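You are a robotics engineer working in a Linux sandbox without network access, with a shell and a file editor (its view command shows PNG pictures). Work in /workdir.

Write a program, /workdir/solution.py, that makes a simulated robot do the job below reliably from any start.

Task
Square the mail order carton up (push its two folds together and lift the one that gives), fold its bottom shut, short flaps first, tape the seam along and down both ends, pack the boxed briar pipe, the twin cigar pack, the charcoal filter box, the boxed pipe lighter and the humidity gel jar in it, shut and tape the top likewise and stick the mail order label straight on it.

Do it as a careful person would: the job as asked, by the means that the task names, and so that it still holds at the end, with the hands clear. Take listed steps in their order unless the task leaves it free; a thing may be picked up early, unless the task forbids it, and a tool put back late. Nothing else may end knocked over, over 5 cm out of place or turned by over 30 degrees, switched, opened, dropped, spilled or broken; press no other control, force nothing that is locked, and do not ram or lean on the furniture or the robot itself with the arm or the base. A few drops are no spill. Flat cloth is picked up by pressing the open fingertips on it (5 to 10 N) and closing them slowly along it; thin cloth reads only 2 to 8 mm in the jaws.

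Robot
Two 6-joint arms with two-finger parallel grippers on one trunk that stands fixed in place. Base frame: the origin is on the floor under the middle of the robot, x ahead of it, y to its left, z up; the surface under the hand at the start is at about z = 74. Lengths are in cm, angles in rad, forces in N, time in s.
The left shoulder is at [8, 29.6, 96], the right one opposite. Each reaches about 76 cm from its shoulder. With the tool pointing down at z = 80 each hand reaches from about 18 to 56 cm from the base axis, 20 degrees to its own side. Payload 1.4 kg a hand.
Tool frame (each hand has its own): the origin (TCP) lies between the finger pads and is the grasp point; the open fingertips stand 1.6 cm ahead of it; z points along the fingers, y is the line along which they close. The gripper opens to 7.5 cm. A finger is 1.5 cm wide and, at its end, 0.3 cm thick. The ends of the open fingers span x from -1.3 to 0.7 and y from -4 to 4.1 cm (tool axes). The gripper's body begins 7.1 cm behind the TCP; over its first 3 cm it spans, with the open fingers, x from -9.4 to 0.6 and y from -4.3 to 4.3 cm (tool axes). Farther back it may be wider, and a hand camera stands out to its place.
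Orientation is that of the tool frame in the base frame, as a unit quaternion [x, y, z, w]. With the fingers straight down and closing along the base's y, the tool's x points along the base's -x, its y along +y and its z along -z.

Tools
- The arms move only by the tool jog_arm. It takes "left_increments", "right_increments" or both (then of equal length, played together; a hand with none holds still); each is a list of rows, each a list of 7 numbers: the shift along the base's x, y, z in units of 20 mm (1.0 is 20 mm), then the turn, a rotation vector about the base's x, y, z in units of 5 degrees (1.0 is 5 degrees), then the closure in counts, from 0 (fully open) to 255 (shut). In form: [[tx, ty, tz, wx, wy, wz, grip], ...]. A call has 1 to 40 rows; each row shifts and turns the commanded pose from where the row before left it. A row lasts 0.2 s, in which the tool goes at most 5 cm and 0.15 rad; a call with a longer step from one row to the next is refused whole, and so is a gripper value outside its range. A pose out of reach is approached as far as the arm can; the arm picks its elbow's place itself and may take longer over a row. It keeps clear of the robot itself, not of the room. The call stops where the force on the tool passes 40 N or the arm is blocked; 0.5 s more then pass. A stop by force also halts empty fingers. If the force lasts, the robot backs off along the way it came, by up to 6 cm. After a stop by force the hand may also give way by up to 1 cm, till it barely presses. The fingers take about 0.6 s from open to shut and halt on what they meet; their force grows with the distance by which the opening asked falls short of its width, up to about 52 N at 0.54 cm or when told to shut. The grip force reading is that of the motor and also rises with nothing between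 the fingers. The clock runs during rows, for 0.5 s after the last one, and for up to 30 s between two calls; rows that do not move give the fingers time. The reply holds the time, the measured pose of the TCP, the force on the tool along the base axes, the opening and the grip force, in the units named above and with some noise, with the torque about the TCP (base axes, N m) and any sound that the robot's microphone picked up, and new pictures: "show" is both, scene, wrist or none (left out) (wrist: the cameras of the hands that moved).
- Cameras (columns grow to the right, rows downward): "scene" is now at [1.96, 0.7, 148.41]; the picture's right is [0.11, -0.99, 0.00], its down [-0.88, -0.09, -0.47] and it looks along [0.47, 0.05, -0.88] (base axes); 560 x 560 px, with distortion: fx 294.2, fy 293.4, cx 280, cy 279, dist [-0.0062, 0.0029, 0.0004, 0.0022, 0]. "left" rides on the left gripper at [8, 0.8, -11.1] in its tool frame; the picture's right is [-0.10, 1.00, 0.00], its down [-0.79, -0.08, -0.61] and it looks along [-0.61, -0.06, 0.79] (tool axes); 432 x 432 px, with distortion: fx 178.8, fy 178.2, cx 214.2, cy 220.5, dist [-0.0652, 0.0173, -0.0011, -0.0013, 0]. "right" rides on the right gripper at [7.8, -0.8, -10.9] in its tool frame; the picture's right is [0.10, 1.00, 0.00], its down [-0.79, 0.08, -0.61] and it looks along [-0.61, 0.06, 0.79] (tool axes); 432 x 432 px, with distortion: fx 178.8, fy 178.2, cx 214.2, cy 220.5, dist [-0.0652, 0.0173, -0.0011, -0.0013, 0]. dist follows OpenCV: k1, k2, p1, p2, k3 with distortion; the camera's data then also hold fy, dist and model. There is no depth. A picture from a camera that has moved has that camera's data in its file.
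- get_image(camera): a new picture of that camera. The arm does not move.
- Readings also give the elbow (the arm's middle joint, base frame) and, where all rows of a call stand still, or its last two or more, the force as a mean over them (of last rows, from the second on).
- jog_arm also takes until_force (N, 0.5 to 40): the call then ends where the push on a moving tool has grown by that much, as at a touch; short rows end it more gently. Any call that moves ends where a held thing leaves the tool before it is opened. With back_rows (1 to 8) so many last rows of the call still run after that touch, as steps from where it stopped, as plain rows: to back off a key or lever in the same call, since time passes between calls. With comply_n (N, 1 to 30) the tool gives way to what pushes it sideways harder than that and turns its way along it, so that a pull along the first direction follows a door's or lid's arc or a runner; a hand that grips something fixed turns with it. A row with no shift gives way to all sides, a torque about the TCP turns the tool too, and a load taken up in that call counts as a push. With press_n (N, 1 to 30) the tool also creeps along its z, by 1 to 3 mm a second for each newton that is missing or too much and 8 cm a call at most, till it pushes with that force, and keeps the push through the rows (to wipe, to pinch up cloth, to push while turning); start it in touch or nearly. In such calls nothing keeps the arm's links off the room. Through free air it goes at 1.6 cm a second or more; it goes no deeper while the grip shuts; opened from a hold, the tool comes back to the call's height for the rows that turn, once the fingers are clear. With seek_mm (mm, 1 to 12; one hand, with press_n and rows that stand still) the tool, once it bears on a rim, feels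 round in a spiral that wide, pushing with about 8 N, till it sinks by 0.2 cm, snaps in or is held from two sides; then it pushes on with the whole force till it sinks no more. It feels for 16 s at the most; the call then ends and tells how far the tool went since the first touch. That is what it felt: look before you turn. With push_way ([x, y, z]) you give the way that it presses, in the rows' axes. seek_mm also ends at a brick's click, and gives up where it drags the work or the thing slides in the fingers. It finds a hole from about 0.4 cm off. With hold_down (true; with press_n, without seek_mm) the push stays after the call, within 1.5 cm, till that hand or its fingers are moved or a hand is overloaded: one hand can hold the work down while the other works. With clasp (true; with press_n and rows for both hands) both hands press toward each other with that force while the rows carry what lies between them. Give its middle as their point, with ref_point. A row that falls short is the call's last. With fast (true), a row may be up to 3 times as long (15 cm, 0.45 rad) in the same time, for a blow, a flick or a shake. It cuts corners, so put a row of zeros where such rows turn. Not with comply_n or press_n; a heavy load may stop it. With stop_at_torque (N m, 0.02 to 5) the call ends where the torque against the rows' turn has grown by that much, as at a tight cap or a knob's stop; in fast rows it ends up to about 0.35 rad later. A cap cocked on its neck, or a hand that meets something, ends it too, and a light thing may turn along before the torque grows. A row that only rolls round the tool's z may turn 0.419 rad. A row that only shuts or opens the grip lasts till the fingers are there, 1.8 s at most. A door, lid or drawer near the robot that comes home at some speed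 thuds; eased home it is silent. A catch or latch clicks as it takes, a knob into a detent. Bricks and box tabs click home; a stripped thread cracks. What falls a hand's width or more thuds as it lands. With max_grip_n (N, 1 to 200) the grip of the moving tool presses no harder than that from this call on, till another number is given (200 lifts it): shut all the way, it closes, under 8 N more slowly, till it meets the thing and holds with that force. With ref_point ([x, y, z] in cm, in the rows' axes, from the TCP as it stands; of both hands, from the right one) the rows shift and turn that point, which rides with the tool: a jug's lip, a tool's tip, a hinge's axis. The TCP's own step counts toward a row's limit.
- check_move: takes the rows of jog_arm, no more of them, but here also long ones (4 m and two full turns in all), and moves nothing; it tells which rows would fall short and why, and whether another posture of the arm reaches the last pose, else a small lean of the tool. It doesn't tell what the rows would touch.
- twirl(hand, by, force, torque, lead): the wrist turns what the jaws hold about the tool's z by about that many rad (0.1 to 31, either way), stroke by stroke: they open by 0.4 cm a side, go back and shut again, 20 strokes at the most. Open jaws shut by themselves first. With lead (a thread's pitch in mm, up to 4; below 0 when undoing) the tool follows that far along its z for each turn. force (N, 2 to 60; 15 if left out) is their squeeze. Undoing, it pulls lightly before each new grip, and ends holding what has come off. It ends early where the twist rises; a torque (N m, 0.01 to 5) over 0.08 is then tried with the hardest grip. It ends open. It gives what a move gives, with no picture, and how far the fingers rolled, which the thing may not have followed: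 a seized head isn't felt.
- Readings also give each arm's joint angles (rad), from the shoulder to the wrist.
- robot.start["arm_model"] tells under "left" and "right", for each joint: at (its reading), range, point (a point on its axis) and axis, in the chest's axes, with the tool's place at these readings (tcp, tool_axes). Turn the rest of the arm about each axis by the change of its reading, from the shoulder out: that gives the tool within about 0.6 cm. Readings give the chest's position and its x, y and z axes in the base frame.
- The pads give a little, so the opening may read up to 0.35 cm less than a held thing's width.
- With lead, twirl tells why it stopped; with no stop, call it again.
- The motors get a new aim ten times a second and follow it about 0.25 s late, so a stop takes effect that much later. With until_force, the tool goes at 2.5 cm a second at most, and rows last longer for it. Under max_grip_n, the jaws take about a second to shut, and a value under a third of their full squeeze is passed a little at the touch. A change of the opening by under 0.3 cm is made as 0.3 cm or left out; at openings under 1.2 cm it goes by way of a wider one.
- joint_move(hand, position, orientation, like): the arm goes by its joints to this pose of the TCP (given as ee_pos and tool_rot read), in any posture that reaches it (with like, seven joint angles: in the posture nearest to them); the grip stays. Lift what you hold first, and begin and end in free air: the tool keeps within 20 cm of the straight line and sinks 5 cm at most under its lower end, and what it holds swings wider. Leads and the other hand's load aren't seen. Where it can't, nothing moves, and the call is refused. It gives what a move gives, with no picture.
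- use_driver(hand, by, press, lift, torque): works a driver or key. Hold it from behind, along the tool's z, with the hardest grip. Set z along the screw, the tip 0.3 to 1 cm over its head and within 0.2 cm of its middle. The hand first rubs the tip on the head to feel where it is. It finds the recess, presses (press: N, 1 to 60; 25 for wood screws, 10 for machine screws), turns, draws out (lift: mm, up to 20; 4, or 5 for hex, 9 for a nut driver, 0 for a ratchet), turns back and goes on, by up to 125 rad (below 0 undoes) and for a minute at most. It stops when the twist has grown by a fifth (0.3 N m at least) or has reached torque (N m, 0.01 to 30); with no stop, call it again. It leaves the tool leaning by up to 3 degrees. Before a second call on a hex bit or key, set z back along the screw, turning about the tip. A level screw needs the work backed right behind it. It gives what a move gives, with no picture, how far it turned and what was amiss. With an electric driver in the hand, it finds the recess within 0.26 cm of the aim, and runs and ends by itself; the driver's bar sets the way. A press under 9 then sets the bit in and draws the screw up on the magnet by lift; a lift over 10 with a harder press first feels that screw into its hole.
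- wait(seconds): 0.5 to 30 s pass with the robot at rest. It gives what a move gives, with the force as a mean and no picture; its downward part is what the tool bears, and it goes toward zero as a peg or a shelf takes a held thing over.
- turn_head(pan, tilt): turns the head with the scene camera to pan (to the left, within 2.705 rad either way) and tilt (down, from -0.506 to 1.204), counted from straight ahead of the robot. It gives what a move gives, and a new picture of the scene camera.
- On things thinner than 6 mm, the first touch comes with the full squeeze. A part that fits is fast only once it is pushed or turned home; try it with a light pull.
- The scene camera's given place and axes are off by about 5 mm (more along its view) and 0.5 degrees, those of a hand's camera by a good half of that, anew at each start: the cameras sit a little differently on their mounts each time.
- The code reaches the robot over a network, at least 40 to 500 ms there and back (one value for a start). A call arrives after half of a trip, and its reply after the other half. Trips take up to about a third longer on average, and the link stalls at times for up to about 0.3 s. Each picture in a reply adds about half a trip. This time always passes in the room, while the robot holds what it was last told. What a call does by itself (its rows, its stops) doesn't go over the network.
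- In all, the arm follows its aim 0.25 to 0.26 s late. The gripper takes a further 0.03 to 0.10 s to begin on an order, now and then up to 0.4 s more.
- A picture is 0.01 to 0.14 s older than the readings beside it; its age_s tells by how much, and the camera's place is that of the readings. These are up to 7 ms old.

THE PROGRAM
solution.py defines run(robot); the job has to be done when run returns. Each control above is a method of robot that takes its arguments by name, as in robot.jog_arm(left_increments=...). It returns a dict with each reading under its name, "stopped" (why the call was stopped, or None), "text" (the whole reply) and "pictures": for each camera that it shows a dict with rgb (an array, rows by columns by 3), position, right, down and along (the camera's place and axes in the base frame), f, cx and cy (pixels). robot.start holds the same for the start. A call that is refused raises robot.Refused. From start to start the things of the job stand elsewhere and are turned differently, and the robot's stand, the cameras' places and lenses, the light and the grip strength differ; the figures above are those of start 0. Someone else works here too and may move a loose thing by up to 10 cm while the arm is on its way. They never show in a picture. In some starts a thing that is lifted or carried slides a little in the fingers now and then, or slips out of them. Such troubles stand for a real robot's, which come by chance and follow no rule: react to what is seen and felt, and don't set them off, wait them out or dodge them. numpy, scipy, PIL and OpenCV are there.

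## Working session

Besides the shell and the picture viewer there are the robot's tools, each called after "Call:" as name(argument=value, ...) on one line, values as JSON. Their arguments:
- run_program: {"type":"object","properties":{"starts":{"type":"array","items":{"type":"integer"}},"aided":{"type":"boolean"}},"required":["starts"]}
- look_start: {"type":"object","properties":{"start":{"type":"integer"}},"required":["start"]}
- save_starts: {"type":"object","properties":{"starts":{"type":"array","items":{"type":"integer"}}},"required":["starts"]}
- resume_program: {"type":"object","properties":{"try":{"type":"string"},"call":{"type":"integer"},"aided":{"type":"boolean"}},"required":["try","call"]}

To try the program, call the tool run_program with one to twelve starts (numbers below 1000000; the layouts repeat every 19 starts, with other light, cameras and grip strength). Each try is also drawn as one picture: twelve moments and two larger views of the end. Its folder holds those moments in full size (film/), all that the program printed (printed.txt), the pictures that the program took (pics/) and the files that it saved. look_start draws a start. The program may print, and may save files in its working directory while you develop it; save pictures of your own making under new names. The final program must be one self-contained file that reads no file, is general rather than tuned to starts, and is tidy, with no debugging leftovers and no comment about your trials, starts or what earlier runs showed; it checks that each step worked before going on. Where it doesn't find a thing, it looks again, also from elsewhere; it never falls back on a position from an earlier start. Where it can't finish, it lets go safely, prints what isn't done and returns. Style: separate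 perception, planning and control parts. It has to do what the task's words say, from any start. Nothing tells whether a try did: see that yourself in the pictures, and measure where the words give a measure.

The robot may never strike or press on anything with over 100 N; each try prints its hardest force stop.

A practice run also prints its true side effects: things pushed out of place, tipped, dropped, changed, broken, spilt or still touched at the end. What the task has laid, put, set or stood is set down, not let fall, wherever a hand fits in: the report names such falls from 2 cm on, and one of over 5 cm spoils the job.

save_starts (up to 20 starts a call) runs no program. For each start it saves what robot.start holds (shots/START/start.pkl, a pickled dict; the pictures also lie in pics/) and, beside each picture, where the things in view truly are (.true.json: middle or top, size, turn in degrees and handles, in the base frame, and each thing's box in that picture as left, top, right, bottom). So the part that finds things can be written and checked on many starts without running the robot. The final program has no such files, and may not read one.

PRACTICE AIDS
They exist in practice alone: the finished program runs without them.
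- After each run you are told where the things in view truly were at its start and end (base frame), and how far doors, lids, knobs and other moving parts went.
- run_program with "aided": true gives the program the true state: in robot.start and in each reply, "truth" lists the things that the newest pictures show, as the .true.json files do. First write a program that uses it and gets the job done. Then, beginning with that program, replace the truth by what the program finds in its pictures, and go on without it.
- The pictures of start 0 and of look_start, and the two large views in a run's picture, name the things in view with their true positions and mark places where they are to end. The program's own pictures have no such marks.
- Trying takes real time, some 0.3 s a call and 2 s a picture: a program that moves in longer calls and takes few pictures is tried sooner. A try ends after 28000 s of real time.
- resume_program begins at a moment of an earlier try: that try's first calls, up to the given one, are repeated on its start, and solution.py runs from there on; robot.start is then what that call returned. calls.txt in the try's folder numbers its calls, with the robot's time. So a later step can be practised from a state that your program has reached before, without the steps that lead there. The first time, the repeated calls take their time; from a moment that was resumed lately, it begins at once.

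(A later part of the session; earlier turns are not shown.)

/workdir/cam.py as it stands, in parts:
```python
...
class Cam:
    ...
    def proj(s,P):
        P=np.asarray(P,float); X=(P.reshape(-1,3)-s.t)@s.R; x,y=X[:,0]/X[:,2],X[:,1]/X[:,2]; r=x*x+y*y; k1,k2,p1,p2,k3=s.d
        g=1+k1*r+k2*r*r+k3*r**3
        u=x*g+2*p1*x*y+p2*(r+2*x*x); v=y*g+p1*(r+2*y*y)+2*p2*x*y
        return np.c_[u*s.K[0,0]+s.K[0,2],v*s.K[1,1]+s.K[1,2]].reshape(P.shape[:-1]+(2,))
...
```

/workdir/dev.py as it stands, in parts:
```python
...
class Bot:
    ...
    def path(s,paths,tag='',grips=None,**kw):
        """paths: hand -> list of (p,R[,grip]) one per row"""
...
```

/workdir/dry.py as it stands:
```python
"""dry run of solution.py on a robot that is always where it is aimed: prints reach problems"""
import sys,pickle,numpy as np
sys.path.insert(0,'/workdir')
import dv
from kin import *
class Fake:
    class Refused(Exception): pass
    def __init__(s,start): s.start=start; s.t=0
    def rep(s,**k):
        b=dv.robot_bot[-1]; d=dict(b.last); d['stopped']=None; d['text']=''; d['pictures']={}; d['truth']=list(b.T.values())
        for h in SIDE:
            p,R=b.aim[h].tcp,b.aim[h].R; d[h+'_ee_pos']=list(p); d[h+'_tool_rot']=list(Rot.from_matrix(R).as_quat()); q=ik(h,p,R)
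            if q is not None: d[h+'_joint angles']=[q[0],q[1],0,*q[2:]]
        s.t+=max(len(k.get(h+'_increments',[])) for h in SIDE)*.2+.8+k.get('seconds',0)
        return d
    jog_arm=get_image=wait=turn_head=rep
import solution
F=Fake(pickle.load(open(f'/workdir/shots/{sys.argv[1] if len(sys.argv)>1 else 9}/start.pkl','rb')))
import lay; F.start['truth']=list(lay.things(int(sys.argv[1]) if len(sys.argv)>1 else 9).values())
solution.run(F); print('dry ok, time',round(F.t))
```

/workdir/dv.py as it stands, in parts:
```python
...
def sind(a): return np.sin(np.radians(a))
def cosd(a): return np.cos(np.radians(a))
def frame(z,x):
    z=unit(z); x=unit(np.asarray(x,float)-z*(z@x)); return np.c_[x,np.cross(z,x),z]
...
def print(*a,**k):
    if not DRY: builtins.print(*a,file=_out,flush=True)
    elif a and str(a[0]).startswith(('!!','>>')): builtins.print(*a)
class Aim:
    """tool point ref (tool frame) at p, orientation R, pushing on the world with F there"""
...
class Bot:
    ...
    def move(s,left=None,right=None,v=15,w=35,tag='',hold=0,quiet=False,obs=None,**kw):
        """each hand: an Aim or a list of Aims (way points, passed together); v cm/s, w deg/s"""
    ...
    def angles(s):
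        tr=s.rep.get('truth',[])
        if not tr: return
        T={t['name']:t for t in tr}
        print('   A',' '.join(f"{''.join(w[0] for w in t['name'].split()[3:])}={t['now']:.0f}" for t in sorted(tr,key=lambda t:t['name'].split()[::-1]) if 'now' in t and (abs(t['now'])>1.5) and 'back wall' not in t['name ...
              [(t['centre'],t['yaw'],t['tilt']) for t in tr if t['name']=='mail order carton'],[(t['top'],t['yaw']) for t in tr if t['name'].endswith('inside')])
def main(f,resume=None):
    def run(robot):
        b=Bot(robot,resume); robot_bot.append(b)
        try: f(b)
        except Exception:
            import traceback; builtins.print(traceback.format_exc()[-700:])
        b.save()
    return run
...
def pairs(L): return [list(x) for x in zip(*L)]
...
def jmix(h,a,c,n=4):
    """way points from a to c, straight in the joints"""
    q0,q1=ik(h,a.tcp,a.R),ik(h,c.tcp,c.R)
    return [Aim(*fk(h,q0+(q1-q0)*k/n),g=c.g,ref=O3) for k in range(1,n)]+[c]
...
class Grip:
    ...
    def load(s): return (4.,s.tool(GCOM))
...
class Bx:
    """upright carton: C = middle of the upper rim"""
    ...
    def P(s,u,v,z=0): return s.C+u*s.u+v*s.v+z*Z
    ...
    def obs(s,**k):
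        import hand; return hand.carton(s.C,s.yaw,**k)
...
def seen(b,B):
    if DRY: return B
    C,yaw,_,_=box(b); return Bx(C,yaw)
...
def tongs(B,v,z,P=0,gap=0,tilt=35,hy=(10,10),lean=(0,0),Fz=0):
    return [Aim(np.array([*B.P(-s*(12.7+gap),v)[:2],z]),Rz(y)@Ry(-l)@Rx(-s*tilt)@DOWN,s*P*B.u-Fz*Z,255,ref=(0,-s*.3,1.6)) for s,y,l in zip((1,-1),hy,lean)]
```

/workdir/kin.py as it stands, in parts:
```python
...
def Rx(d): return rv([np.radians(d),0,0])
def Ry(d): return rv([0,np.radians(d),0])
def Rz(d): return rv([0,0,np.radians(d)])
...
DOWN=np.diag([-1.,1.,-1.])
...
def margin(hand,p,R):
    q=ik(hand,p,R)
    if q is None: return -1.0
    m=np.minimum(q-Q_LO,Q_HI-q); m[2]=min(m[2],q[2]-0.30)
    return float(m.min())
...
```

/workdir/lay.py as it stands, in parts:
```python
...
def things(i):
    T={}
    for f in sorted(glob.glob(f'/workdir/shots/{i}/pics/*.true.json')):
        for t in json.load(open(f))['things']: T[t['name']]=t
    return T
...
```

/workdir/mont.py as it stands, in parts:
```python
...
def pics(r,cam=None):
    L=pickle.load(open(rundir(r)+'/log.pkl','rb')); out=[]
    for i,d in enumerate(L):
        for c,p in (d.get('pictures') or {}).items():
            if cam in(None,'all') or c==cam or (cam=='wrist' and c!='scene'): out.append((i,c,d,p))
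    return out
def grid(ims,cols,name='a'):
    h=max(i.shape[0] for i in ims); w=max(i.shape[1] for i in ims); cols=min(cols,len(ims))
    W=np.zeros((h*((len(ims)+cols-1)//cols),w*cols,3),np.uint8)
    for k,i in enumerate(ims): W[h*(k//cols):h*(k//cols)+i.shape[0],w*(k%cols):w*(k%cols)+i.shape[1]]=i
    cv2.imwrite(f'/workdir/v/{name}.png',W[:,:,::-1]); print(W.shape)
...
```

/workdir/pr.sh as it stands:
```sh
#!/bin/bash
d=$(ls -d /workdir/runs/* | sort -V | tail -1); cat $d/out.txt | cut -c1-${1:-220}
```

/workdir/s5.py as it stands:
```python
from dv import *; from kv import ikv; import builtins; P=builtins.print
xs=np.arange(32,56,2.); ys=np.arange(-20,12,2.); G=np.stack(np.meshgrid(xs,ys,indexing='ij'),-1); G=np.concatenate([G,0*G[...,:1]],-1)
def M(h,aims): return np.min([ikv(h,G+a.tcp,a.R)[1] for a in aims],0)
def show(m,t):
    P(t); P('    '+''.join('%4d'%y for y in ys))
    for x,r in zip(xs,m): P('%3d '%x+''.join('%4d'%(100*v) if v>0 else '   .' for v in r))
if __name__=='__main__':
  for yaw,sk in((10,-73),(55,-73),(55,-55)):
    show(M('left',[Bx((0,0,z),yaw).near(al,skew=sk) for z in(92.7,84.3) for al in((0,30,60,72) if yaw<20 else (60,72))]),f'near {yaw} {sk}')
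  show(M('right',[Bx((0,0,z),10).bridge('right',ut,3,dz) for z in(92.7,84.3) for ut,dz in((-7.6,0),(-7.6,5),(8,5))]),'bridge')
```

View /workdir/v/a.png

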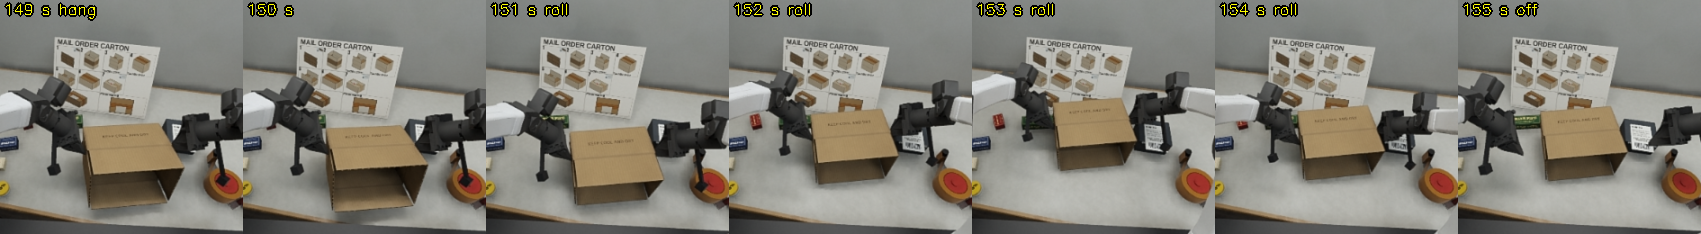

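```bash
cd /workdir; cat wr.py | head -40; ls pics start0/pics; cat start0/pics/000_scene.json | head -c 600; echo; python3 - <<'E'
import json,lay
for i in(0,9):
  for n,t in lay.things(i).items():
    if 'label' in n or n=='mail order carton' or 'gun' in n or 'leaf' in n: print(t)
d=json.load(open('shots/9/pics/000_scene.true.json')); print({k:v for k,v in d.items() if k!='things'})
E
```

```text
import sys,pickle,glob; from dv import *; from builtins import print
np.set_printoptions(precision=2)
def L(r): return pickle.load(open(glob.glob(f'/workdir/runs/{r:03d}_*')[0]+'/log.pkl','rb'))
def wrench(d,h,c,sF=50,sM=5):
    """force and moment about c that hand h exerts"""
    q=q6(d[h+'_joint angles']); qc=ik(h,*d['cmd'][h]); tau=(qc-q)*KP; A=fk(h,q,True)[3]
    J=np.c_[np.array([torques(h,q,[(c,e)]) for e in np.eye(3)]).T,A]; W=1/np.array([.6,.8,.8,.15,.12,.1])
    N=np.vstack([J*W[:,None],np.diag([1/sF]*3+[1/sM]*3)]); x=np.linalg.lstsq(N,np.r_[tau*W,np.zeros(6)],rcond=None)[0]
    return x[:3],x[3:],np.sqrt(np.diag(np.linalg.inv(N.T@N)))[3:],tau
if __name__=='__main__':
    l=L(34)
    for k in(105,107,108,109,110,111,112,113):
        H=np.array([46.7,-12,92.9]); print(k,l[k]['tag'],*wrench(l[k],'right',H),l[k]['right_moment'])
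    for k in (111,112,113): print(k,*wrench(l[k],'left',np.array([31,3,92.9])))
    l=L(32)
    for k in(107,108,109): print(k,l[k]['tag'],*wrench(l[k],'right',np.array([46.7,-10,92.9])))
pics:

start0/pics:
000_left.json
000_left.png
000_right.json
000_right.png
000_scene.json
000_scene.png
{"position": [1.96, 0.7, 148.41], "right": [0.1068, -0.9943, 0.0], "down": [-0.878, -0.0943, -0.4693], "along": [0.4666, 0.0501, -0.883], "f": 294.2, "cx": 280.0, "cy": 279.0, "fy": 293.4, "dist": [-0.0062, 0.0029, 0.0004, 0.0022, 0], "model": "radial", "age_s": 0.036}
{'name': 'mail order carton', 'centre': [42.8, -0.1, 74.2], 'size': [25.0, 10.1, 0.4], 'yaw': -88.0, 'tilt': 0, 'foot_top_z': [74.0, 74.3]}
{'name': 'mail order label', 'centre': [65.2, -36.1, 81.5], 'size': [7.6, 11.4, 0.0], 'yaw': -83.0, 'tilt': 0, 'foot_top_z': [81.4, 81.6]}
{'name': 'mail order carton', 'centre': [37.0, 3.4, 74.2], 'size': [25.0, 10.1, 0.4], 'yaw': -98.0, 'tilt': 0, 'foot_top_z': [74.0, 74.3]}
{'name': 'mail order label', 'centre': [48.9, -35.1, 81.5], 'size': [7.6, 11.4, 0.0], 'yaw': -98.0, 'tilt': 0, 'foot_top_z': [81.4, 81.6], 'box': [382, 278, 407, 310]}
{'name': 'red tape gun', 'centre': [32.0, -47.0, 76.9], 'size': [30.7, 12.5, 5.8], 'yaw': 2.0, 'tilt': 0, 'foot_top_z': [74.0, 79.8], 'handles': [[22.7, -49.1, 76.9]], 'box': [411, 302, 471, 397]}
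{'name': 'label feeder', 'centre': [51.5, -35.4, 77.7], 'size': [12.0, 11.8, 7.5], 'yaw': -98.0, 'tilt': 0, 'foot_top_z': [74.0, 81.5], 'box': [369, 272, 413, 312]}
{'time_s': 0.0}
```

View /workdir/start0/pics/000_scene.png

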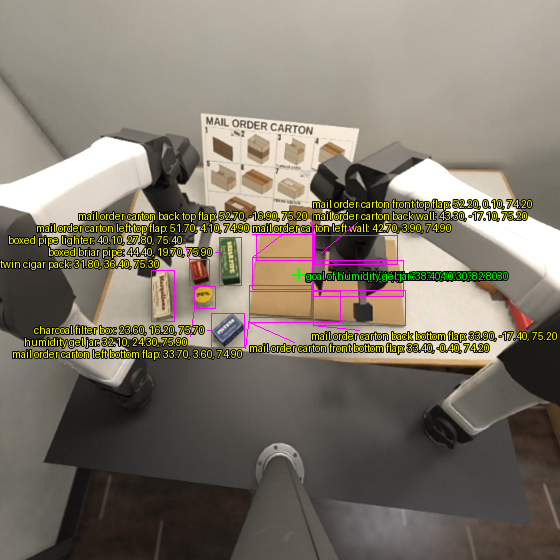

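```bash
cd /workdir; cat > s13.py <<'E'
from s5 import *; import lay
def flat(p,az,tilt,spin,skew=0):
    """fingers one above the other, pointing along az, nose down by tilt"""
    z=Rz(az+skew)@np.array([cosd(tilt),0,-sind(tilt)]); return Aim(p,frame(z,Rz(az+skew)@(spin*Y)),ref=O3)
if __name__=='__main__':
  for i in range(19):
    t=lay.things(i)['mail order label']; az=t['yaw']+90; p=np.array(t['centre'])-4.9*(Rz(az)@X)
    P(i,p,az,[[round(margin('right',p,flat(p,az,tl,sp).R),2) for tl in(0,15,30)] for sp in(1,-1)])
  for yaw,C in((52,(42.5,-9)),(20,(38,-10)),(75,(42,-10))):
    B=Bx((*C,84.8),yaw)
    for h,sg in(('right',1),('right',-1),('left',1)):
      P(yaw,h,sg,[[round(margin(h,B.P(-5*sg,v),flat(O3,yaw-90*sg,tl,sp).R),2) for tl in(15,30)] for v in(-4,4) for sp in(1,-1)])
E
python3 s13.py; python3 - <<'E'
import sys; sys.path.insert(0,'/workdir')
from mont import *; from cam import *
best=[]
for r in (3,4,5,8,9,10):
    for i,c,d,p in pics(r,'wrist'):
        C=Cam(p); q=np.array([72,-4,86.]); uv=C.proj(q); dist=np.linalg.norm(q-C.t)
        if (q-C.t)@C.R[:,2]>0 and (abs(uv-216)<130).all(): best.append((dist,r,i,c,p))
best.sort(key=lambda x:x[0]); print([b[:4] for b in best[:5]])
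grid([cv2.resize(b[4]['rgb'],None,fx=2,fy=2,interpolation=cv2.INTER_CUBIC) for b in best[:2]],2)
E
```

```text
0 [ 60.3 -36.7  81.5] 7.0 [[-0.01, 0.43, 0.71], [-0.12, 0.31, 0.37]]
1 [ 42.5 -50.2  81.5] -8.0 [[-0.44, 0.11, 0.61], [-0.66, -0.16, 0.28]]
2 [ 65.2 -33.2  81.5] 5.0 [[0.12, 0.53, 0.63], [0.06, 0.46, 0.44]]
3 [ 66.1 -32.9  81.5] 23.0 [[0.29, 0.69, 0.86], [0.1, 0.34, 0.22]]
4 [ 40.4 -45.3  81.5] -13.0 [[-0.73, -0.21, 0.35], [-0.89, -0.41, 0.24]]
5 [ 69.3 -41.4  81.5] -5.0 [[0.29, 0.54, 0.59], [0.25, 0.48, 0.47]]
6 [ 61.9 -35.6  81.5] -30.0 [[-0.06, 0.35, 0.24], [0.12, 0.6, 0.85]]
7 [ 63.5 -32.7  81.5] -13.0 [[-0.01, 0.4, 0.42], [0.07, 0.49, 0.66]]
8 [ 55.7 -35.9  81.5] -11.0 [[-0.28, 0.15, 0.5], [-0.25, 0.2, 0.6]]
9 [ 44.  -34.4  81.5] -8.0 [[-0.81, -0.33, 0.3], [-0.79, -0.3, 0.31]]
10 [ 58.6 -51.2  81.5] -21.0 [[-0.01, 0.4, 0.55], [-0.02, 0.39, 0.53]]
11 [ 55.6 -28.6  81.5] -22.0 [[-0.31, 0.17, 0.24], [-0.12, 0.39, 0.86]]
12 [ 39.6 -46.7  81.5] -10.0 [[-0.67, -0.12, 0.4], [-0.9, -0.41, 0.23]]
13 [ 63.6 -26.9  81.5] -14.0 [[-0.01, 0.41, 0.34], [0.12, 0.56, 0.74]]
14 [ 57.5 -35.2  81.5] -3.0 [[-0.19, 0.24, 0.58], [-0.21, 0.22, 0.51]]
15 [ 63.5 -48.2  81.5] -24.0 [[0.1, 0.47, 0.46], [0.15, 0.55, 0.61]]
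16 [ 44.3 -51.4  81.5] -12.0 [[-0.39, 0.12, 0.66], [-0.57, -0.08, 0.33]]
17 [ 16.2 -56.6  81.5] -32.0 [[-0.78, 0.3, 0.35], [-1.3, -0.54, -0.16]]
18 [ 58.2 -38.2  81.5] -25.0 [[-0.19, 0.25, 0.35], [-0.06, 0.39, 0.74]]
52 right 1 [[-0.5, -0.85], [0.26, 0.5], [-0.6, -0.9], [0.18, 0.43]]
52 right -1 [[-1.0, -1.0], [-1.0, -0.54], [-1.0, -1.0], [-1.0, -1.0]]
52 left 1 [[0.36, 0.73], [0.23, 0.37], [0.24, 0.62], [0.19, 0.49]]
20 right 1 [[-0.42, -0.12], [-1.0, -0.35], [-0.82, -0.31], [-1.0, -1.0]]
20 right -1 [[-0.05, 0.32], [-0.02, -0.4], [-0.36, 0.11], [-0.13, -0.52]]
20 left 1 [[0.1, 0.35], [0.26, 0.7], [0.24, 0.22], [0.46, 0.89]]
75 right 1 [[-0.06, -0.29], [0.35, 0.58], [-0.22, -0.46], [0.31, 0.55]]
75 right -1 [[-1.0, -1.0], [-1.0, -1.0], [-1.0, -1.0], [-1.0, -1.0]]
75 left 1 [[0.58, 0.74], [0.19, -0.02], [0.57, 0.82], [0.27, 0.1]]
[(np.float64(37.44002270298457), 3, 15, 'right'), (np.float64(46.89151842284487), 10, 1, 'left'), (np.float64(48.53851769471335), 10, 7, 'right'), (np.float64(49.27585006877101), 4, 15, 'right'), (np.float64(50.32388796585573), 5, 10, 'left')]
(864, 1728, 3)
```

View /workdir/v/a.png

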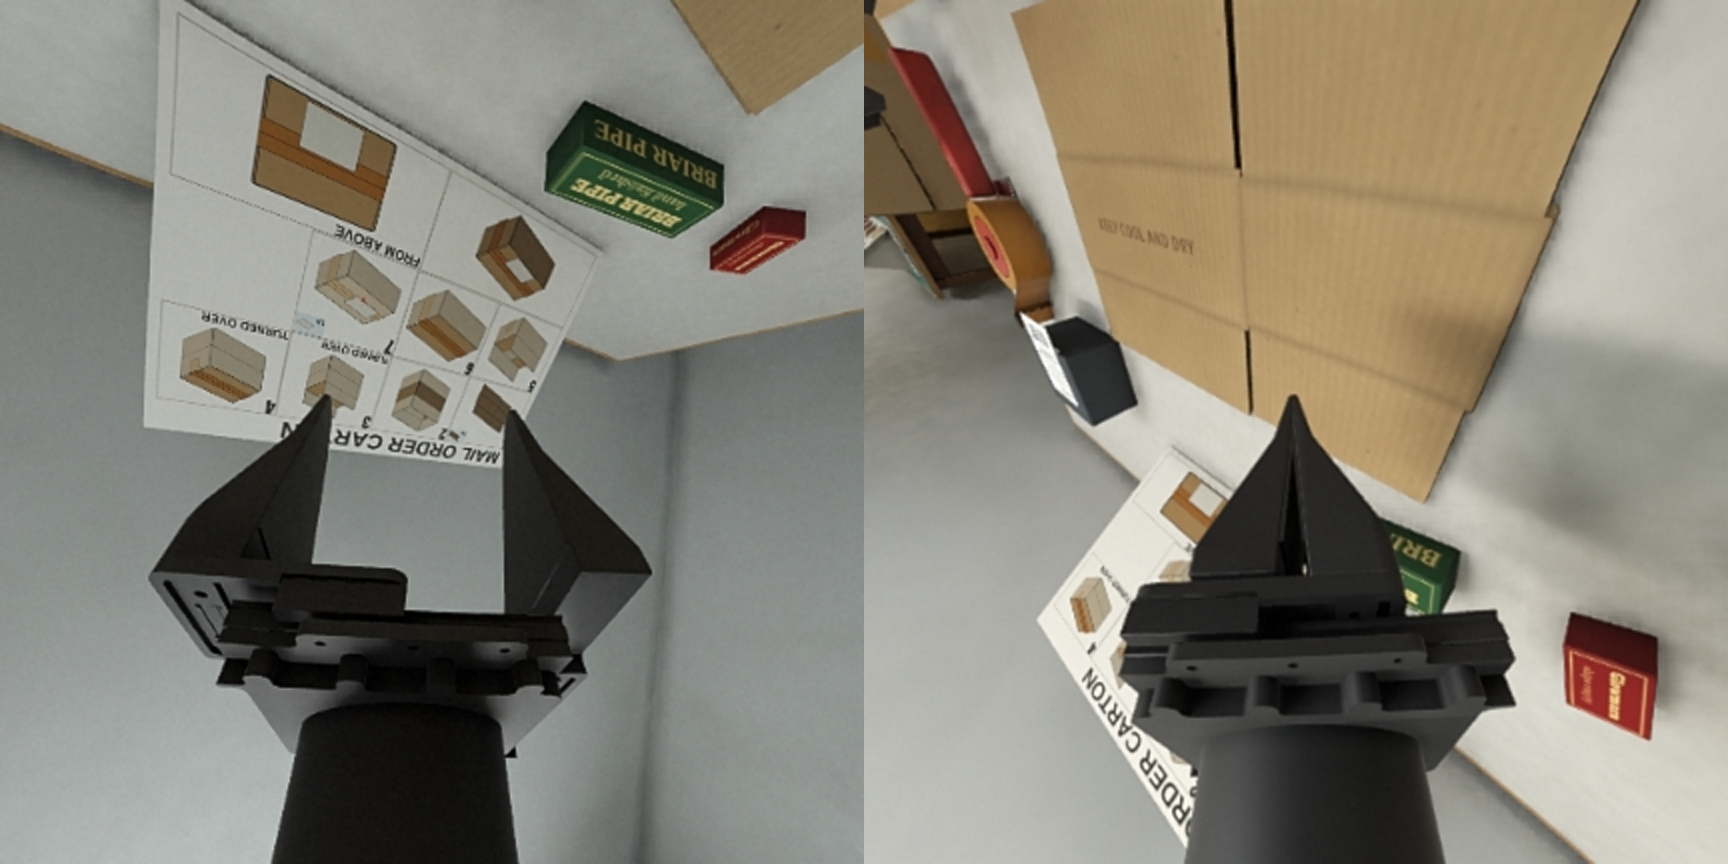

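```bash
cd /workdir; cat >> dv.py <<'E'
def flat(p,az,tilt,g=None,spin=-1,F=O3): return Aim(p,frame(Rz(az)@np.array([cosd(tilt),0,-sind(tilt)]),Rz(az)@(spin*Y)),F,g)
def lab(b):
    t=[t for t in b.rep.get('truth',[]) if t['name']=='mail order label']; print('   label',[{k:v for k,v in x.items() if k not in('name','box')} for x in t],b.rep.get('heard'))
E
cat > solution.py <<'E'
import sys; sys.path.insert(0,'/workdir')
from tp import *
def f(b):
    B=Bx((42.5,-9.1,92.7),52); K=B.obs(near=90,far=90,left=90,right=90)
    d=Rz(-8)@X; p=np.array([48.9,-35.1,82])-3.5*d
    b.move(right=jmix('right',b.aim['right'],flat(p-5*d+2*Z,-8,28,130),6),tag='before',show='both')
    b.move(right=flat(p,-8,28),v=5,tag='at',show='both')
    b.move(right=flat(p,-8,28,255),hold=4,tag='shut',show='both'); lab(b)
    b.move(right=flat(p-4*d+1*Z,-8,28),v=4,tag='pull',show='both'); lab(b)
    b.move(right=flat(p-9*d+5*Z,-8,28),v=4,tag='pull',show='both'); lab(b)
    b.move(right=[flat(p-5*d+19*Z,-8,20),flat(B.P(-3.5,4.2,9),-38,20)],tag='over',show='both'); lab(b)
    b.move(right=flat(B.P(-3.5,4.2,4),-38,20),v=4,tag='down',show='both'); lab(b)
    b.move(right=flat(B.P(-3.5,4.2,1.8),-38,20),v=4,tag='down',show='both'); lab(b)
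    b.move(right=flat(B.P(-3.5,4.2,2.2),-38,20,200),hold=4,tag='open',show='both'); lab(b)
    b.move(right=flat(B.P(-9,4.2,2.2),-38,20),v=4,tag='out',show='both'); lab(b)
    W=lambda u,z,F=0:flat(B.P(u,4.2,z),-38,50,255,F=-F*Z)
    b.move(right=[W(-9,6),W(4,6),W(4,.2),W(4,.2,7)],tag='press',show='both'); lab(b)
    b.move(right=[W(-5,.2,7),W(-5,.2),W(-9,6)],v=5,tag='wipe',show='both'); lab(b)
    def tw(B,z,gap=0): return [Aim(B.P(0,8.7+gap,z),Rz(-15)@Ry(-25)@Rx(-45)@DOWN,g=255),Aim(B.P(-10,-8.7-gap,z),Rz(20)@Ry(-20)@Rx(35)@DOWN,g=255)]
    l,r=tw(B,3,3)
    b.move(right=jmix('right',b.aim['right'],r),quiet=True); b.move(jmix('left',b.aim['left'],l),quiet=True)
    b.move(*pairs([tw(B,-2,3),tw(B,-2)]),v=8,quiet=True)
    B=Bx((38,-9,92.7),22)
    b.move(*tw(B,-2),v=6,tag='turn',show='scene',quiet=True); b.angles()
    B=seen(b,B)
    H=lambda *a,**k:tongs(B,*a,hy=(B.yaw,B.yaw),lean=(5,35),**k)
    b.move(*pairs([tw(B,-2,2),tw(B,4,2),H(-5,97,0,3),H(-5,84.8,0,3),H(-5,84.8),H(-5,84.8,11)]),v=12,quiet=True)
    way=[H(-2,90,11)]; B=Bx((38,-12,92.7),8)
    b.move(*pairs(way+[H(0,93,11),H(0,88.5,11)]),v=6,tag='hang',show='scene',quiet=True); b.angles(); lab(b)
    b.move(*pairs([H(0,88.5),H(0,88.5,0,2),H(0,82.7,0,2),H(0,82.7),H(0,82.7,9)]),v=8,tag='clasp',show='scene'); b.angles()
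    for W in([(1,85.5),(2,88)],[(3,86),(2,84)],[(0,82)]):
        b.move(*pairs([H(*x,9) for x in W]),v=5,tag='roll',show='scene',quiet=True); b.angles()
    b.move(*pairs([H(0,82),H(0,82,0,3),H(0,95,0,6)]),tag='off',show='scene',quiet=True); b.angles()
run=main(f,(49,144))
E
python3 dry.py
```

```text
!! margin pull right 8 9 -0.03 [ 35.1 -33.2  87.8] [0.21, -0.12, 3.08, -0.87, 1.88, -1.4]
!! margin over right 15 16 -0.34 [ 41.1  -2.7 102.2] [1.01, 1.1, 0.43, 1.88, 2.78, 0.28]
!! arms over 0.0 ('r+1', 'f-1', 15) 16
!! margin down right 0 7 -0.29 [ 41.1  -2.7 101.5] [1.01, 1.07, 0.52, 1.82, 2.78, 0.28]
!! arms down 0.0 ('body', 'body', 3) 7
!! margin down right 0 3 -0.04 [41.1 -2.7 96.5] [1.01, 1.02, 0.81, 1.58, 2.78, 0.28]
!! arms down 0.1 ('f+1', 'body', 0) 3
!! margin open right 0 5 -0.0 [41.1 -2.7 95.4] [1.01, 1.02, 0.85, 1.54, 2.78, 0.28]
!! arms open 0.1 ('f+1', 'f-1', 0) 5
!! margin out right 6 7 -1.0 [36.8  0.7 95.4] None
!! arms out 0.7 ('f+1', 'f-1', 0) 7
!! margin press right 3 14 -1.0 [37.1  0.5 99.1] None
!! arms press 0.0 ('r-1', 'f-1', 6) 14
!! margin wipe right 19 21 -1.0 [37.6  0.1 99.2] None
!! arms wipe 0.0 ('f-1', 'body', 0) 21
Traceback (most recent call last):
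  File "/workdir/dv.py", line 133, in run
    try: f(b)
         ~^^^
  File "/workdir/solution.py", line 21, in f
    b.move(right=jmix('right',b.aim['right'],r),quiet=True); b.move(jmix('left',b.aim['left'],l),quiet=True)
                 ~~~~^^^^^^^^^^^^^^^^^^^^^^^^^^
  File "/workdir/dv.py", line 157, in jmix
    return [Aim(*fk(h,q0+(q1-q0)*k/n),g=c.g,ref=O3) for k in range(1,n)]+[c]
                          ~~^~~
TypeError: unsupported operand type(s) for -: 'float' and 'NoneType'

dry ok, time 37
```

```bash
cd /workdir; sed -i 's/,-8,28/,22,28/g; s/,-8,20/,22,20/g; s/,-38,/,-8,/g; s/p-9\*d+5\*Z/p-6*d+7*Z/' solution.py; sed -i "s/^    d=Rz(-8)@X; p=/    b.move(jmix('left',b.aim['left'],Aim((36,28,95),Ry(-30)@DOWN)),quiet=True); d=Rz(-8)@X; p=/" solution.py; python3 dry.py
```

```text
dry ok, time 75
```

Call:
resume_program(try="runs/049_start9", call=144, aided=true)

```text
start 9: the program ran to its end; ended at 492 s after 25 calls; force stops 0; side effects: wc carton front bottom is still touched; picture: runs/052_start9/film.png
truly, at the start (base frame, cm): mail order carton middle [37.0, 3.4, 74.2], turned -98.0 degrees; boxed briar pipe middle [58.5, 10.2, 75.9], turned -84.0 degrees; mail order carton inside top [32.6, 4.0, 82.8], turned -98.0 degrees; twin cigar pack middle [38.0, 39.1, 75.3], turned -84.0 degrees; charcoal filter box middle [46.7, 32.5, 75.7], turned 101.0 degrees; boxed pipe lighter middle [58.4, 27.5, 75.4], turned 21.0 degrees; humidity gel jar middle [27.9, 29.9, 75.9], turned -30.0 degrees; mail order label middle [48.9, -35.1, 81.5], turned -98.0 degrees; red tape gun middle [32.0, -47.0, 76.9], turned 2.0 degrees; label feeder middle [51.5, -35.4, 77.7], turned -98.0 degrees; mail order carton right wall middle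 [34.2, -17.4, 74.5], turned to 2.0 degrees (shut 90.0, open 0.0); mail order carton right bottom flap middle [25.2, -16.2, 74.5], turned to -0.0 degrees (shut 90.0, open 0.0); mail order carton back wall middle [34.7, -13.4, 75.2], turned to 178.0 degrees (shut 90.0, open 0.0); mail order carton back bottom flap middle [25.4, -12.1, 75.2], turned to 0.0 degrees (shut 90.0, open 0.0); mail order carton back top flap middle [44.0, -14.7, 75.2], turned to 0.0 degrees (shut 90.0, open 0.0)
truly, at the end (base frame, cm): mail order carton middle [37.1, 3.3, 87.6], turned -24.0 degrees; boxed briar pipe middle [60.5, 10.9, 75.9], turned -69.0 degrees; mail order carton inside top [40.6, 11.2, 92.1], turned -24.0 degrees; twin cigar pack middle [37.5, 38.9, 75.3], turned -86.0 degrees; charcoal filter box middle [46.7, 32.5, 75.7], turned 101.0 degrees; boxed pipe lighter middle [58.4, 27.5, 75.4], turned 21.0 degrees; humidity gel jar middle [27.9, 29.9, 75.9], turned -30.0 degrees; mail order label middle [39.6, -12.1, 77.7], turned 82.0 degrees; mail order carton front bottom flap middle [38.8, 7.2, 92.7], turned to 90.2 degrees (shut 90.0, open 0.0); mail order carton left bottom flap middle [32.7, 14.8, 92.3], turned to 89.9 degrees (shut 90.0, open 0.0); mail order carton back bottom flap middle [41.8, 15.4, 92.7], turned to 89.7 degrees (shut 90.0, open 0.0); mail order carton left wall middle [28.7, 16.5, 87.6], turned to 92.0 degrees (shut 90.0, open 0.0); mail order carton front top flap middle [37.0, 3.1, 78.3], turned to -2.2 degrees (shut 90.0, open 0.0); mail order carton back wall middle [43.5, 19.4, 87.6], turned to 88.0 degrees (shut 90.0, open 0.0); mail order carton right wall middle [51.9, 6.2, 87.6], turned to 92.0 degrees (shut 90.0, open 0.0); mail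 order carton left top flap middle [28.6, 16.5, 78.7], turned to -1.4 degrees (shut 90.0, open 0.0)
truly, parts that move: mail order carton right wall turns from 90 (shut) to 0 (open) degrees: 2 at the start, 2 to 92.1 on the way, 92 at the end; mail order carton right bottom flap turns from 90 (shut) to 0 (open) degrees: -0 at the start, -0 to 90 on the way, 89.9 at the end; mail order carton back wall turns from 90 (shut) to 0 (open) degrees: 178 at the start, 87.9 to 178 on the way, 88 at the end; mail order carton back bottom flap turns from 90 (shut) to 0 (open) degrees: 0 at the start, 0 to 89.7 on the way, 89.7 at the end; mail order carton back top flap turns from 90 (shut) to 0 (open) degrees: 0 at the start, 0 to 0 on the way, 0 at the end; mail order carton left bottom flap turns from 90 (shut) to 0 (open) degrees: 90 at the start, 89.9 to 90 on the way, 89.9 at the end; mail order carton left wall turns from 90 (shut) to 0 (open) degrees: 88.4 at the start, 88.4 to 92 on the way, 92 at the end; mail order carton front bottom flap turns from 90 (shut) to 0 (open) degrees: 90.2 at the start, 90.2 to 90.2 on the way, 90.2 at the end
```

```bash
cd /workdir; ./pr.sh 200 | sed 's/A.*w=[0-9]* \[/A [/';  python3 mont.py last right 6 0.7 - :12
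```

```text
#147 before   t=427 r [ 40.8 -34.2  84. ] err [ 0.3 -0.3 -0. ] r [ 0.  0. -0.] push [-4. -0.  3.] w 3.65 
#148 at       t=429 r [ 45.6 -34.5  82.3] err [0.1 0.2 0.3] r [ 0. -0.  1.] push [-0. -0.  0.] w 3.65 
#149 shut     t=431 r [ 45.5 -34.5  82.4] err [0.  0.1 0.4] r [ 2. -1.  0.] push [ 3. -0. -2.] w 0.81 
   label [{'centre': [48.9, -35.1, 82.3], 'size': [7.6, 11.4, 0.0], 'yaw': -97.0, 'tilt': 3, 'foot_top_z': [81.5, 83.1]}] None
#150 pull     t=433 r [ 42.1 -34.2  82.6] err [ 0.7 -0.2 -0.4] r [ 2.  1. -1.] push [-13.  -1.   9.] w 0.84 
   label [{'centre': [45.6, -34.7, 82.4], 'size': [7.6, 11.4, 0.0], 'yaw': -98.0, 'tilt': 3, 'foot_top_z': [81.5, 83.4]}] None
#151 pull     t=436 r [ 37.1 -33.3  84.7] err [-2.4  0.4 -4.3] r [ 5. 11. -2.] push [-9. -2. 14.] w 0.77 
   label [{'centre': [40.3, -34.1, 84.4], 'size': [7.6, 11.4, 0.0], 'yaw': -99.0, 'tilt': 9, 'foot_top_z': [81.9, 87.0]}] None
STOP over stopped in row 15 (right hand): the held thing left the tool; the commanded pose is now the measured one
#152 over     t=440 r [ 42.   -8.5 101.4] err [0. 0. 0.] r [0. 0. 0.] push [-0.  0.  0.] w 0.0 stopped in row 15 (right hand): the held thing lef
   label [{'centre': [42.9, -9.9, 92.8], 'size': [7.6, 11.4, 0.0], 'yaw': -142.0, 'tilt': 23, 'foot_top_z': [90.5, 95.1]}] None
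#153 down     t=443 r [42.3 -3.9 96.7] err [ 0.  -0.2 -0. ] r [0. 0. 0.] push [-1.  0.  1.] w 0.0 
   label [{'centre': [42.9, -9.9, 92.8], 'size': [7.6, 11.4, 0.0], 'yaw': -142.0, 'tilt': 23, 'foot_top_z': [90.5, 95.1]}] None
#154 down     t=444 r [42.4 -3.6 95. ] err [0.1 0.1 0.5] r [0. 0. 0.] push [0. 0. 0.] w 0.0 
   label [{'centre': [42.9, -9.9, 92.8], 'size': [7.6, 11.4, 0.0], 'yaw': -142.0, 'tilt': 23, 'foot_top_z': [90.5, 95.1]}] None
#155 open     t=446 r [42.4 -3.6 95. ] err [0.1 0.1 0.1] r [ 0. -0. -0.] push [-0. -0.  0.] w 1.61 
   label [{'centre': [42.8, -10.1, 92.7], 'size': [7.6, 11.4, 0.0], 'yaw': -139.0, 'tilt': 16, 'foot_top_z': [91.1, 94.3]}] None
#156 out      t=449 r [37.9 -0.3 94.9] err [-0.1 -0.1  0. ] r [0. 0. 0.] push [ 0. -0.  0.] w 1.61 
   label [{'centre': [39.6, -12.1, 77.7], 'size': [7.6, 11.4, 0.0], 'yaw': 82.0, 'tilt': 103, 'foot_top_z': [74.0, 81.4]}] None
#157 press    t=452 r [47.7 -8.1 92.5] err [-0.6  0.2 -0.4] r [0. 1. 0.] push [ 2. -0. -7.] w 0.0 
   label [{'centre': [39.6, -12.1, 77.7], 'size': [7.6, 11.4, 0.0], 'yaw': 82.0, 'tilt': 103, 'foot_top_z': [74.0, 81.4]}] None
#158 wipe     t=458 r [37.8 -0.3 98.5] err [-0.2 -0.  -0.2] r [-0.  0.  0.] push [ 0. -0.  0.] w 0.0 
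   label [{'centre': [39.6, -12.1, 77.7], 'size': [7.6, 11.4, 0.0], 'yaw': 82.0, 'tilt': 103, 'foot_top_z': [74.0, 81.4]}] None
   A [([30.0, -4.6, 87.6], -30.0, 90)] [([34.3, 2.9, 92.1], -30.0)]
!! margin  left 27 35 -0.15 [17.1  6.9 88. ] [1.29, -0.45, 2.72, 0.46, 2.04, 2.21]
!! margin  right 22 35 -1.0 [ 46.1 -10.4  97.9] None
STOP  right hand out of reach, approached as far as the arm can: row 22 (row 22: joint 4 at its end (1 is at the shoulder); short by 0.4 cm and 0.017 rad)
!! margin hang left 18 40 0.06 [25.3  5.1 96.3] [1.02, -0.52, 2.59, 0.3, 2.01, 2.0]
!! margin hang right 0 40 0.02 [43.4 -9.3 97.7] [0.28, 0.76, 0.91, 1.52, 0.75, -0.91]
STOP hang stopped in row 9 (left hand): the arm was blocked (hand on something outside); the commanded pose is now the measured one
   A [([27.1, 1.6, 92.6], -21.0, 91)] [([28.4, 10.4, 96.5], -21.0)]
   label [{'centre': [39.6, -12.1, 77.7], 'size': [7.6, 11.4, 0.0], 'yaw': 82.0, 'tilt': 103, 'foot_top_z': [74.0, 81.4]}] None
#165 clasp    t=483 l [35.5 -7.7 92.8] err [-0.8 -8.2 10.1] r [-20.  -9. -12.] push [ 5.  5. -7.] w 0.0 
#165 clasp    t=483 r [ 37.7 -21.6  83.9] err [-2.1  2.9  1.2] r [7. 4. 3.] push [ 1.  3. -1.] w 0.0 
   A [([38.2, -8.5, 87.0], -22.0, 81)] [([41.2, -1.2, 92.8], -22.0)]
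   A [([38.8, -7.1, 87.4], -22.0, 88)] [([42.0, 0.8, 92.2], -22.0)]
   A [([40.6, -8.5, 87.2], -21.0, 85)] [([43.5, -0.8, 92.3], -21.0)]
   A [([40.4, -9.4, 87.0], -21.0, 82)] [([43.3, -2.0, 92.7], -21.0)]
   A [([37.1, 3.2, 87.6], -24.0, 90)] [([40.6, 11.1, 92.1], -24.0)]
(604, 1812, 3)
```

View /workdir/v/a.png

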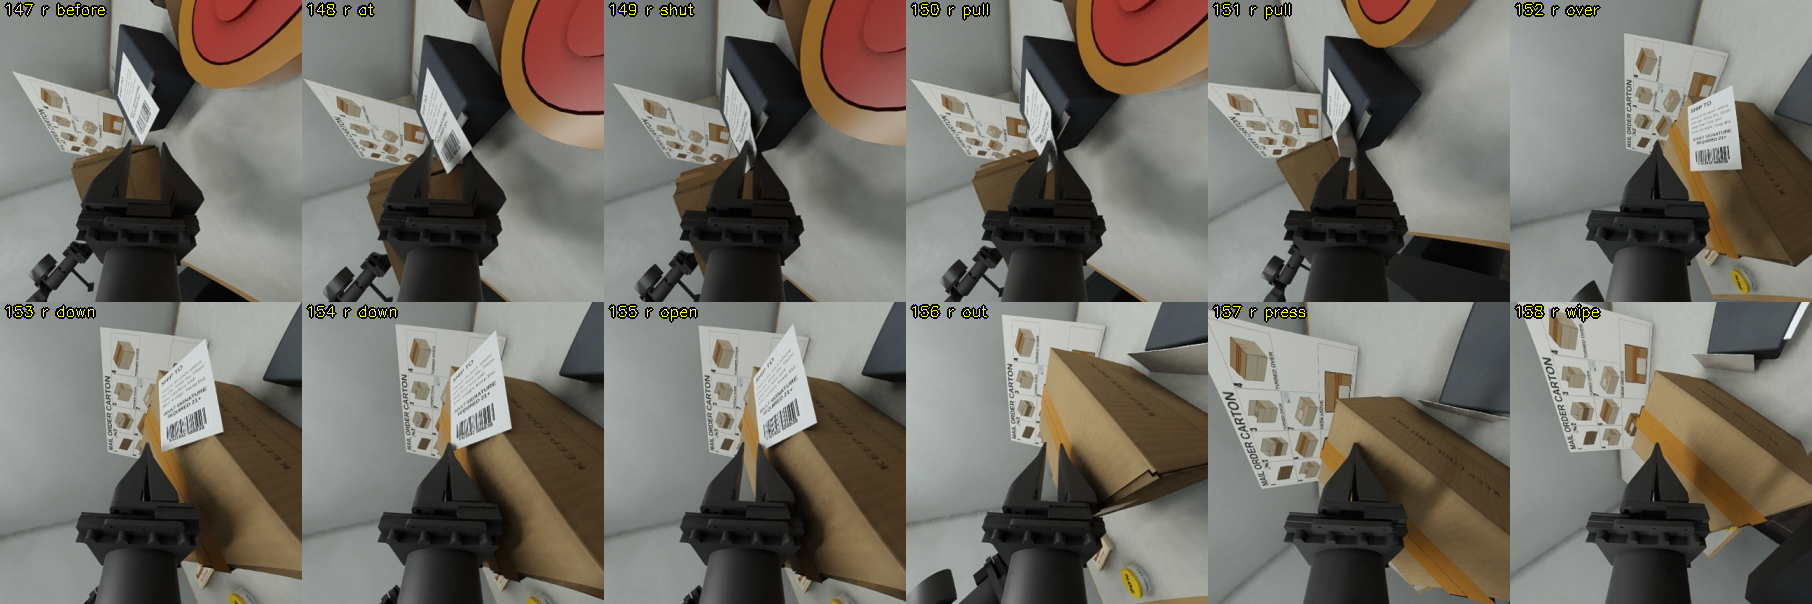

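```bash
cd /workdir; python3 mont.py last right 4 3.2 130,80,270,270 1:5; python3 - <<'E'
import pickle
L=pickle.load(open('runs/052_start9/log.pkl','rb'))
for k in(147,148,149,150,151): print(k,L[k]['right_force'],L[k]['right_moment'],L[k]['right_grip_force'],L[k]['right_joint angles'])
print(L[149]['text'][:900]); print(L[152]['text'][:500])
E
```

```text
(608, 1792, 3)
147 [-0.2, -1.0, 3.8] [0.08, 0.13, -0.03] 0.1 [-0.323, 0.244, 0.0, 2.944, -1.007, 0.962, -1.946]
148 [-2.4, -0.7, 2.0] [0.0, -0.08, 0.08] 0.1 [-0.278, 0.452, 0.0, 2.761, -1.051, 0.988, -1.925]
149 [-6.3, -1.6, 3.1] [0.62, -0.46, -0.09] 52.9 [-0.286, 0.456, 0.0, 2.768, -1.075, 0.974, -1.895]
150 [10.5, 0.0, -11.3] [0.56, -0.48, -0.22] 52.8 [-0.305, 0.363, 0.0, 2.89, -1.072, 0.972, -1.894]
151 [4.1, -1.2, -10.2] [0.44, -0.31, -0.17] 53.2 [-0.33, -0.168, 0.0, 2.941, -0.414, 0.97, -1.899]
clock: 431.2
left_ee_pos: [35.16, 27.74, 96.49]
left_tool_rot: [0.004, 0.968, 0.002, 0.251]
left_force: [2.7, -0.8, 1.3]
left_mean force: [2.16, -1.09, 1.32]
left_moment: [-0.01, 0.03, 0.02]
left_grip_width: 0.0
left_grip_force: 40.9
left_joint angles: [0.094, -0.216, 0.0, 2.114, 0.74, 1.62, 0.073]
left_elbow: [2.3, 30.3, 121.8]
right_ee_pos: [44.16, -35.06, 83.16]
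right_tool_rot: [0.703, -0.481, 0.285, -0.44]
right_force: [-6.3, -1.6, 3.1]
right_mean force: [-6.17, -0.59, 3.78]
right_moment: [0.62, -0.46, -0.09]
right_grip_width: 0.81
right_grip_force: 52.9
right_joint angles: [-0.286, 0.456, 0.0, 2.768, -1.075, 0.974, -1.895]
right_elbow: [19.09, -33.8, 119.7]
right joints allow a turn about the tool's z of: [4.014, 0.0]
chest position: [-0.02, 0.01, 95.98]
chest axes: [[1.0, 0.0, 0.0003], [0.0, 1.0, 0.0], [-0.0003, 0.0, 1.0]]
head pan, tilt: [0.047, 0.932]
clock: 440.2
left_ee_pos: [35.16, 27.68, 96.46]
left_tool_rot: [0.004, 0.968, 0.002, 0.25]
left_force: [-0.8, 0.0, -0.2]
left_moment: [0.03, 0.01, -0.01]
left_grip_width: 0.0
left_grip_force: 40.3
left_joint angles: [0.094, -0.216, 0.0, 2.114, 0.74, 1.618, 0.073]
left_elbow: [2.4, 30.3, 121.8]
right_ee_pos: [40.53, -8.45, 101.98]
right_tool_rot: [-0.569, 0.594, -0.407, 0.397]
right_force: [0.8, 0.0, 0.4]
right_moment: [0.01, 0.0, -0.02]
right_grip_width: 0.0
right_grip_force: 41.0
right_joint an
```

View /workdir/v/a.png

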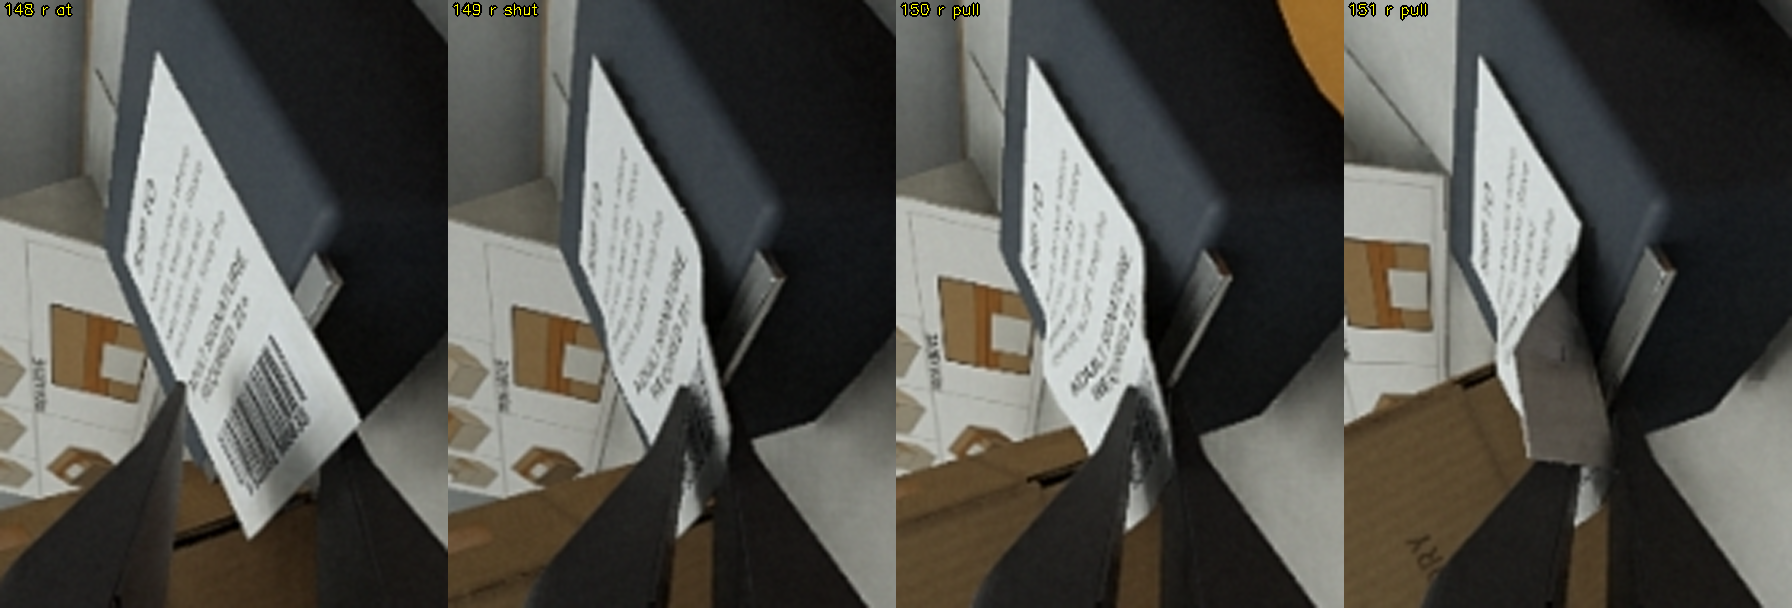

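```bash
cd /workdir
cat >> dv.py <<'E'
def flat(p,az,tilt,g=None,spin=-1,F=O3,skew=25): return Aim(p,Rz(az)@Ry(tilt)@Rz(skew)@frame(X,spin*Y),F,g)
E
python3 - <<'E'
s=open('solution.py').read()
i=s.index("    b.move(right=jmix('right',b.aim['right'],flat(p-5"); j=s.index("    def tw(")
s=s[:i]+'''    b.move(right=jmix('right',b.aim['right'],flat(p-4*d+2*Z,-8,30,130),6),tag='before')
    b.move(right=[flat(p,-8,30),flat(p,-8,30,255)],v=5,hold=4,tag='shut',show='both'); lab(b)
    for x,z in((.7,2),(1.8,4),(3,6),(4,8),(5,11)):
        b.move(right=flat(p+x*d+z*Z,-8,35),v=4,tag='peel',show='both'); lab(b); print(b.T['label feeder']['centre'],b.rep['right_force'])
    b.move(right=[flat(p+2*d+20*Z,-8,25),flat(B.P(-3.5,4.2,9),-38,25)],tag='over',show='both'); lab(b)
    b.move(right=flat(B.P(-3,4.2,4),-38,33),v=4,tag='down',show='both'); lab(b)
    b.move(right=flat(B.P(-3.5,4.2,1.8),-38,33),v=4,tag='down',show='both'); lab(b)
    b.move(right=flat(B.P(-3.5,4.2,2.2),-38,33,200),hold=4,tag='open',show='both'); lab(b)
    b.move(right=flat(B.P(-8,4.2,4),-38,33),v=4,tag='out',show='both'); lab(b)
    W=lambda u,z,F=0:flat(B.P(u,4.2,z),-38,55,255,F=-F*Z,skew=15)
    b.move(right=[W(-8,6),W(4,6),W(4,.2),W(4,.2,7)],tag='press',show='both'); lab(b)
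    b.move(right=[W(-5,.2,7),W(-5,.2),W(-9,6)],v=5,tag='wipe',show='both'); lab(b); B=seen(b,B)
'''+s[j:]
open('solution.py','w').write(s)
E
python3 dry.py
```

```text
dry ok, time 74
```

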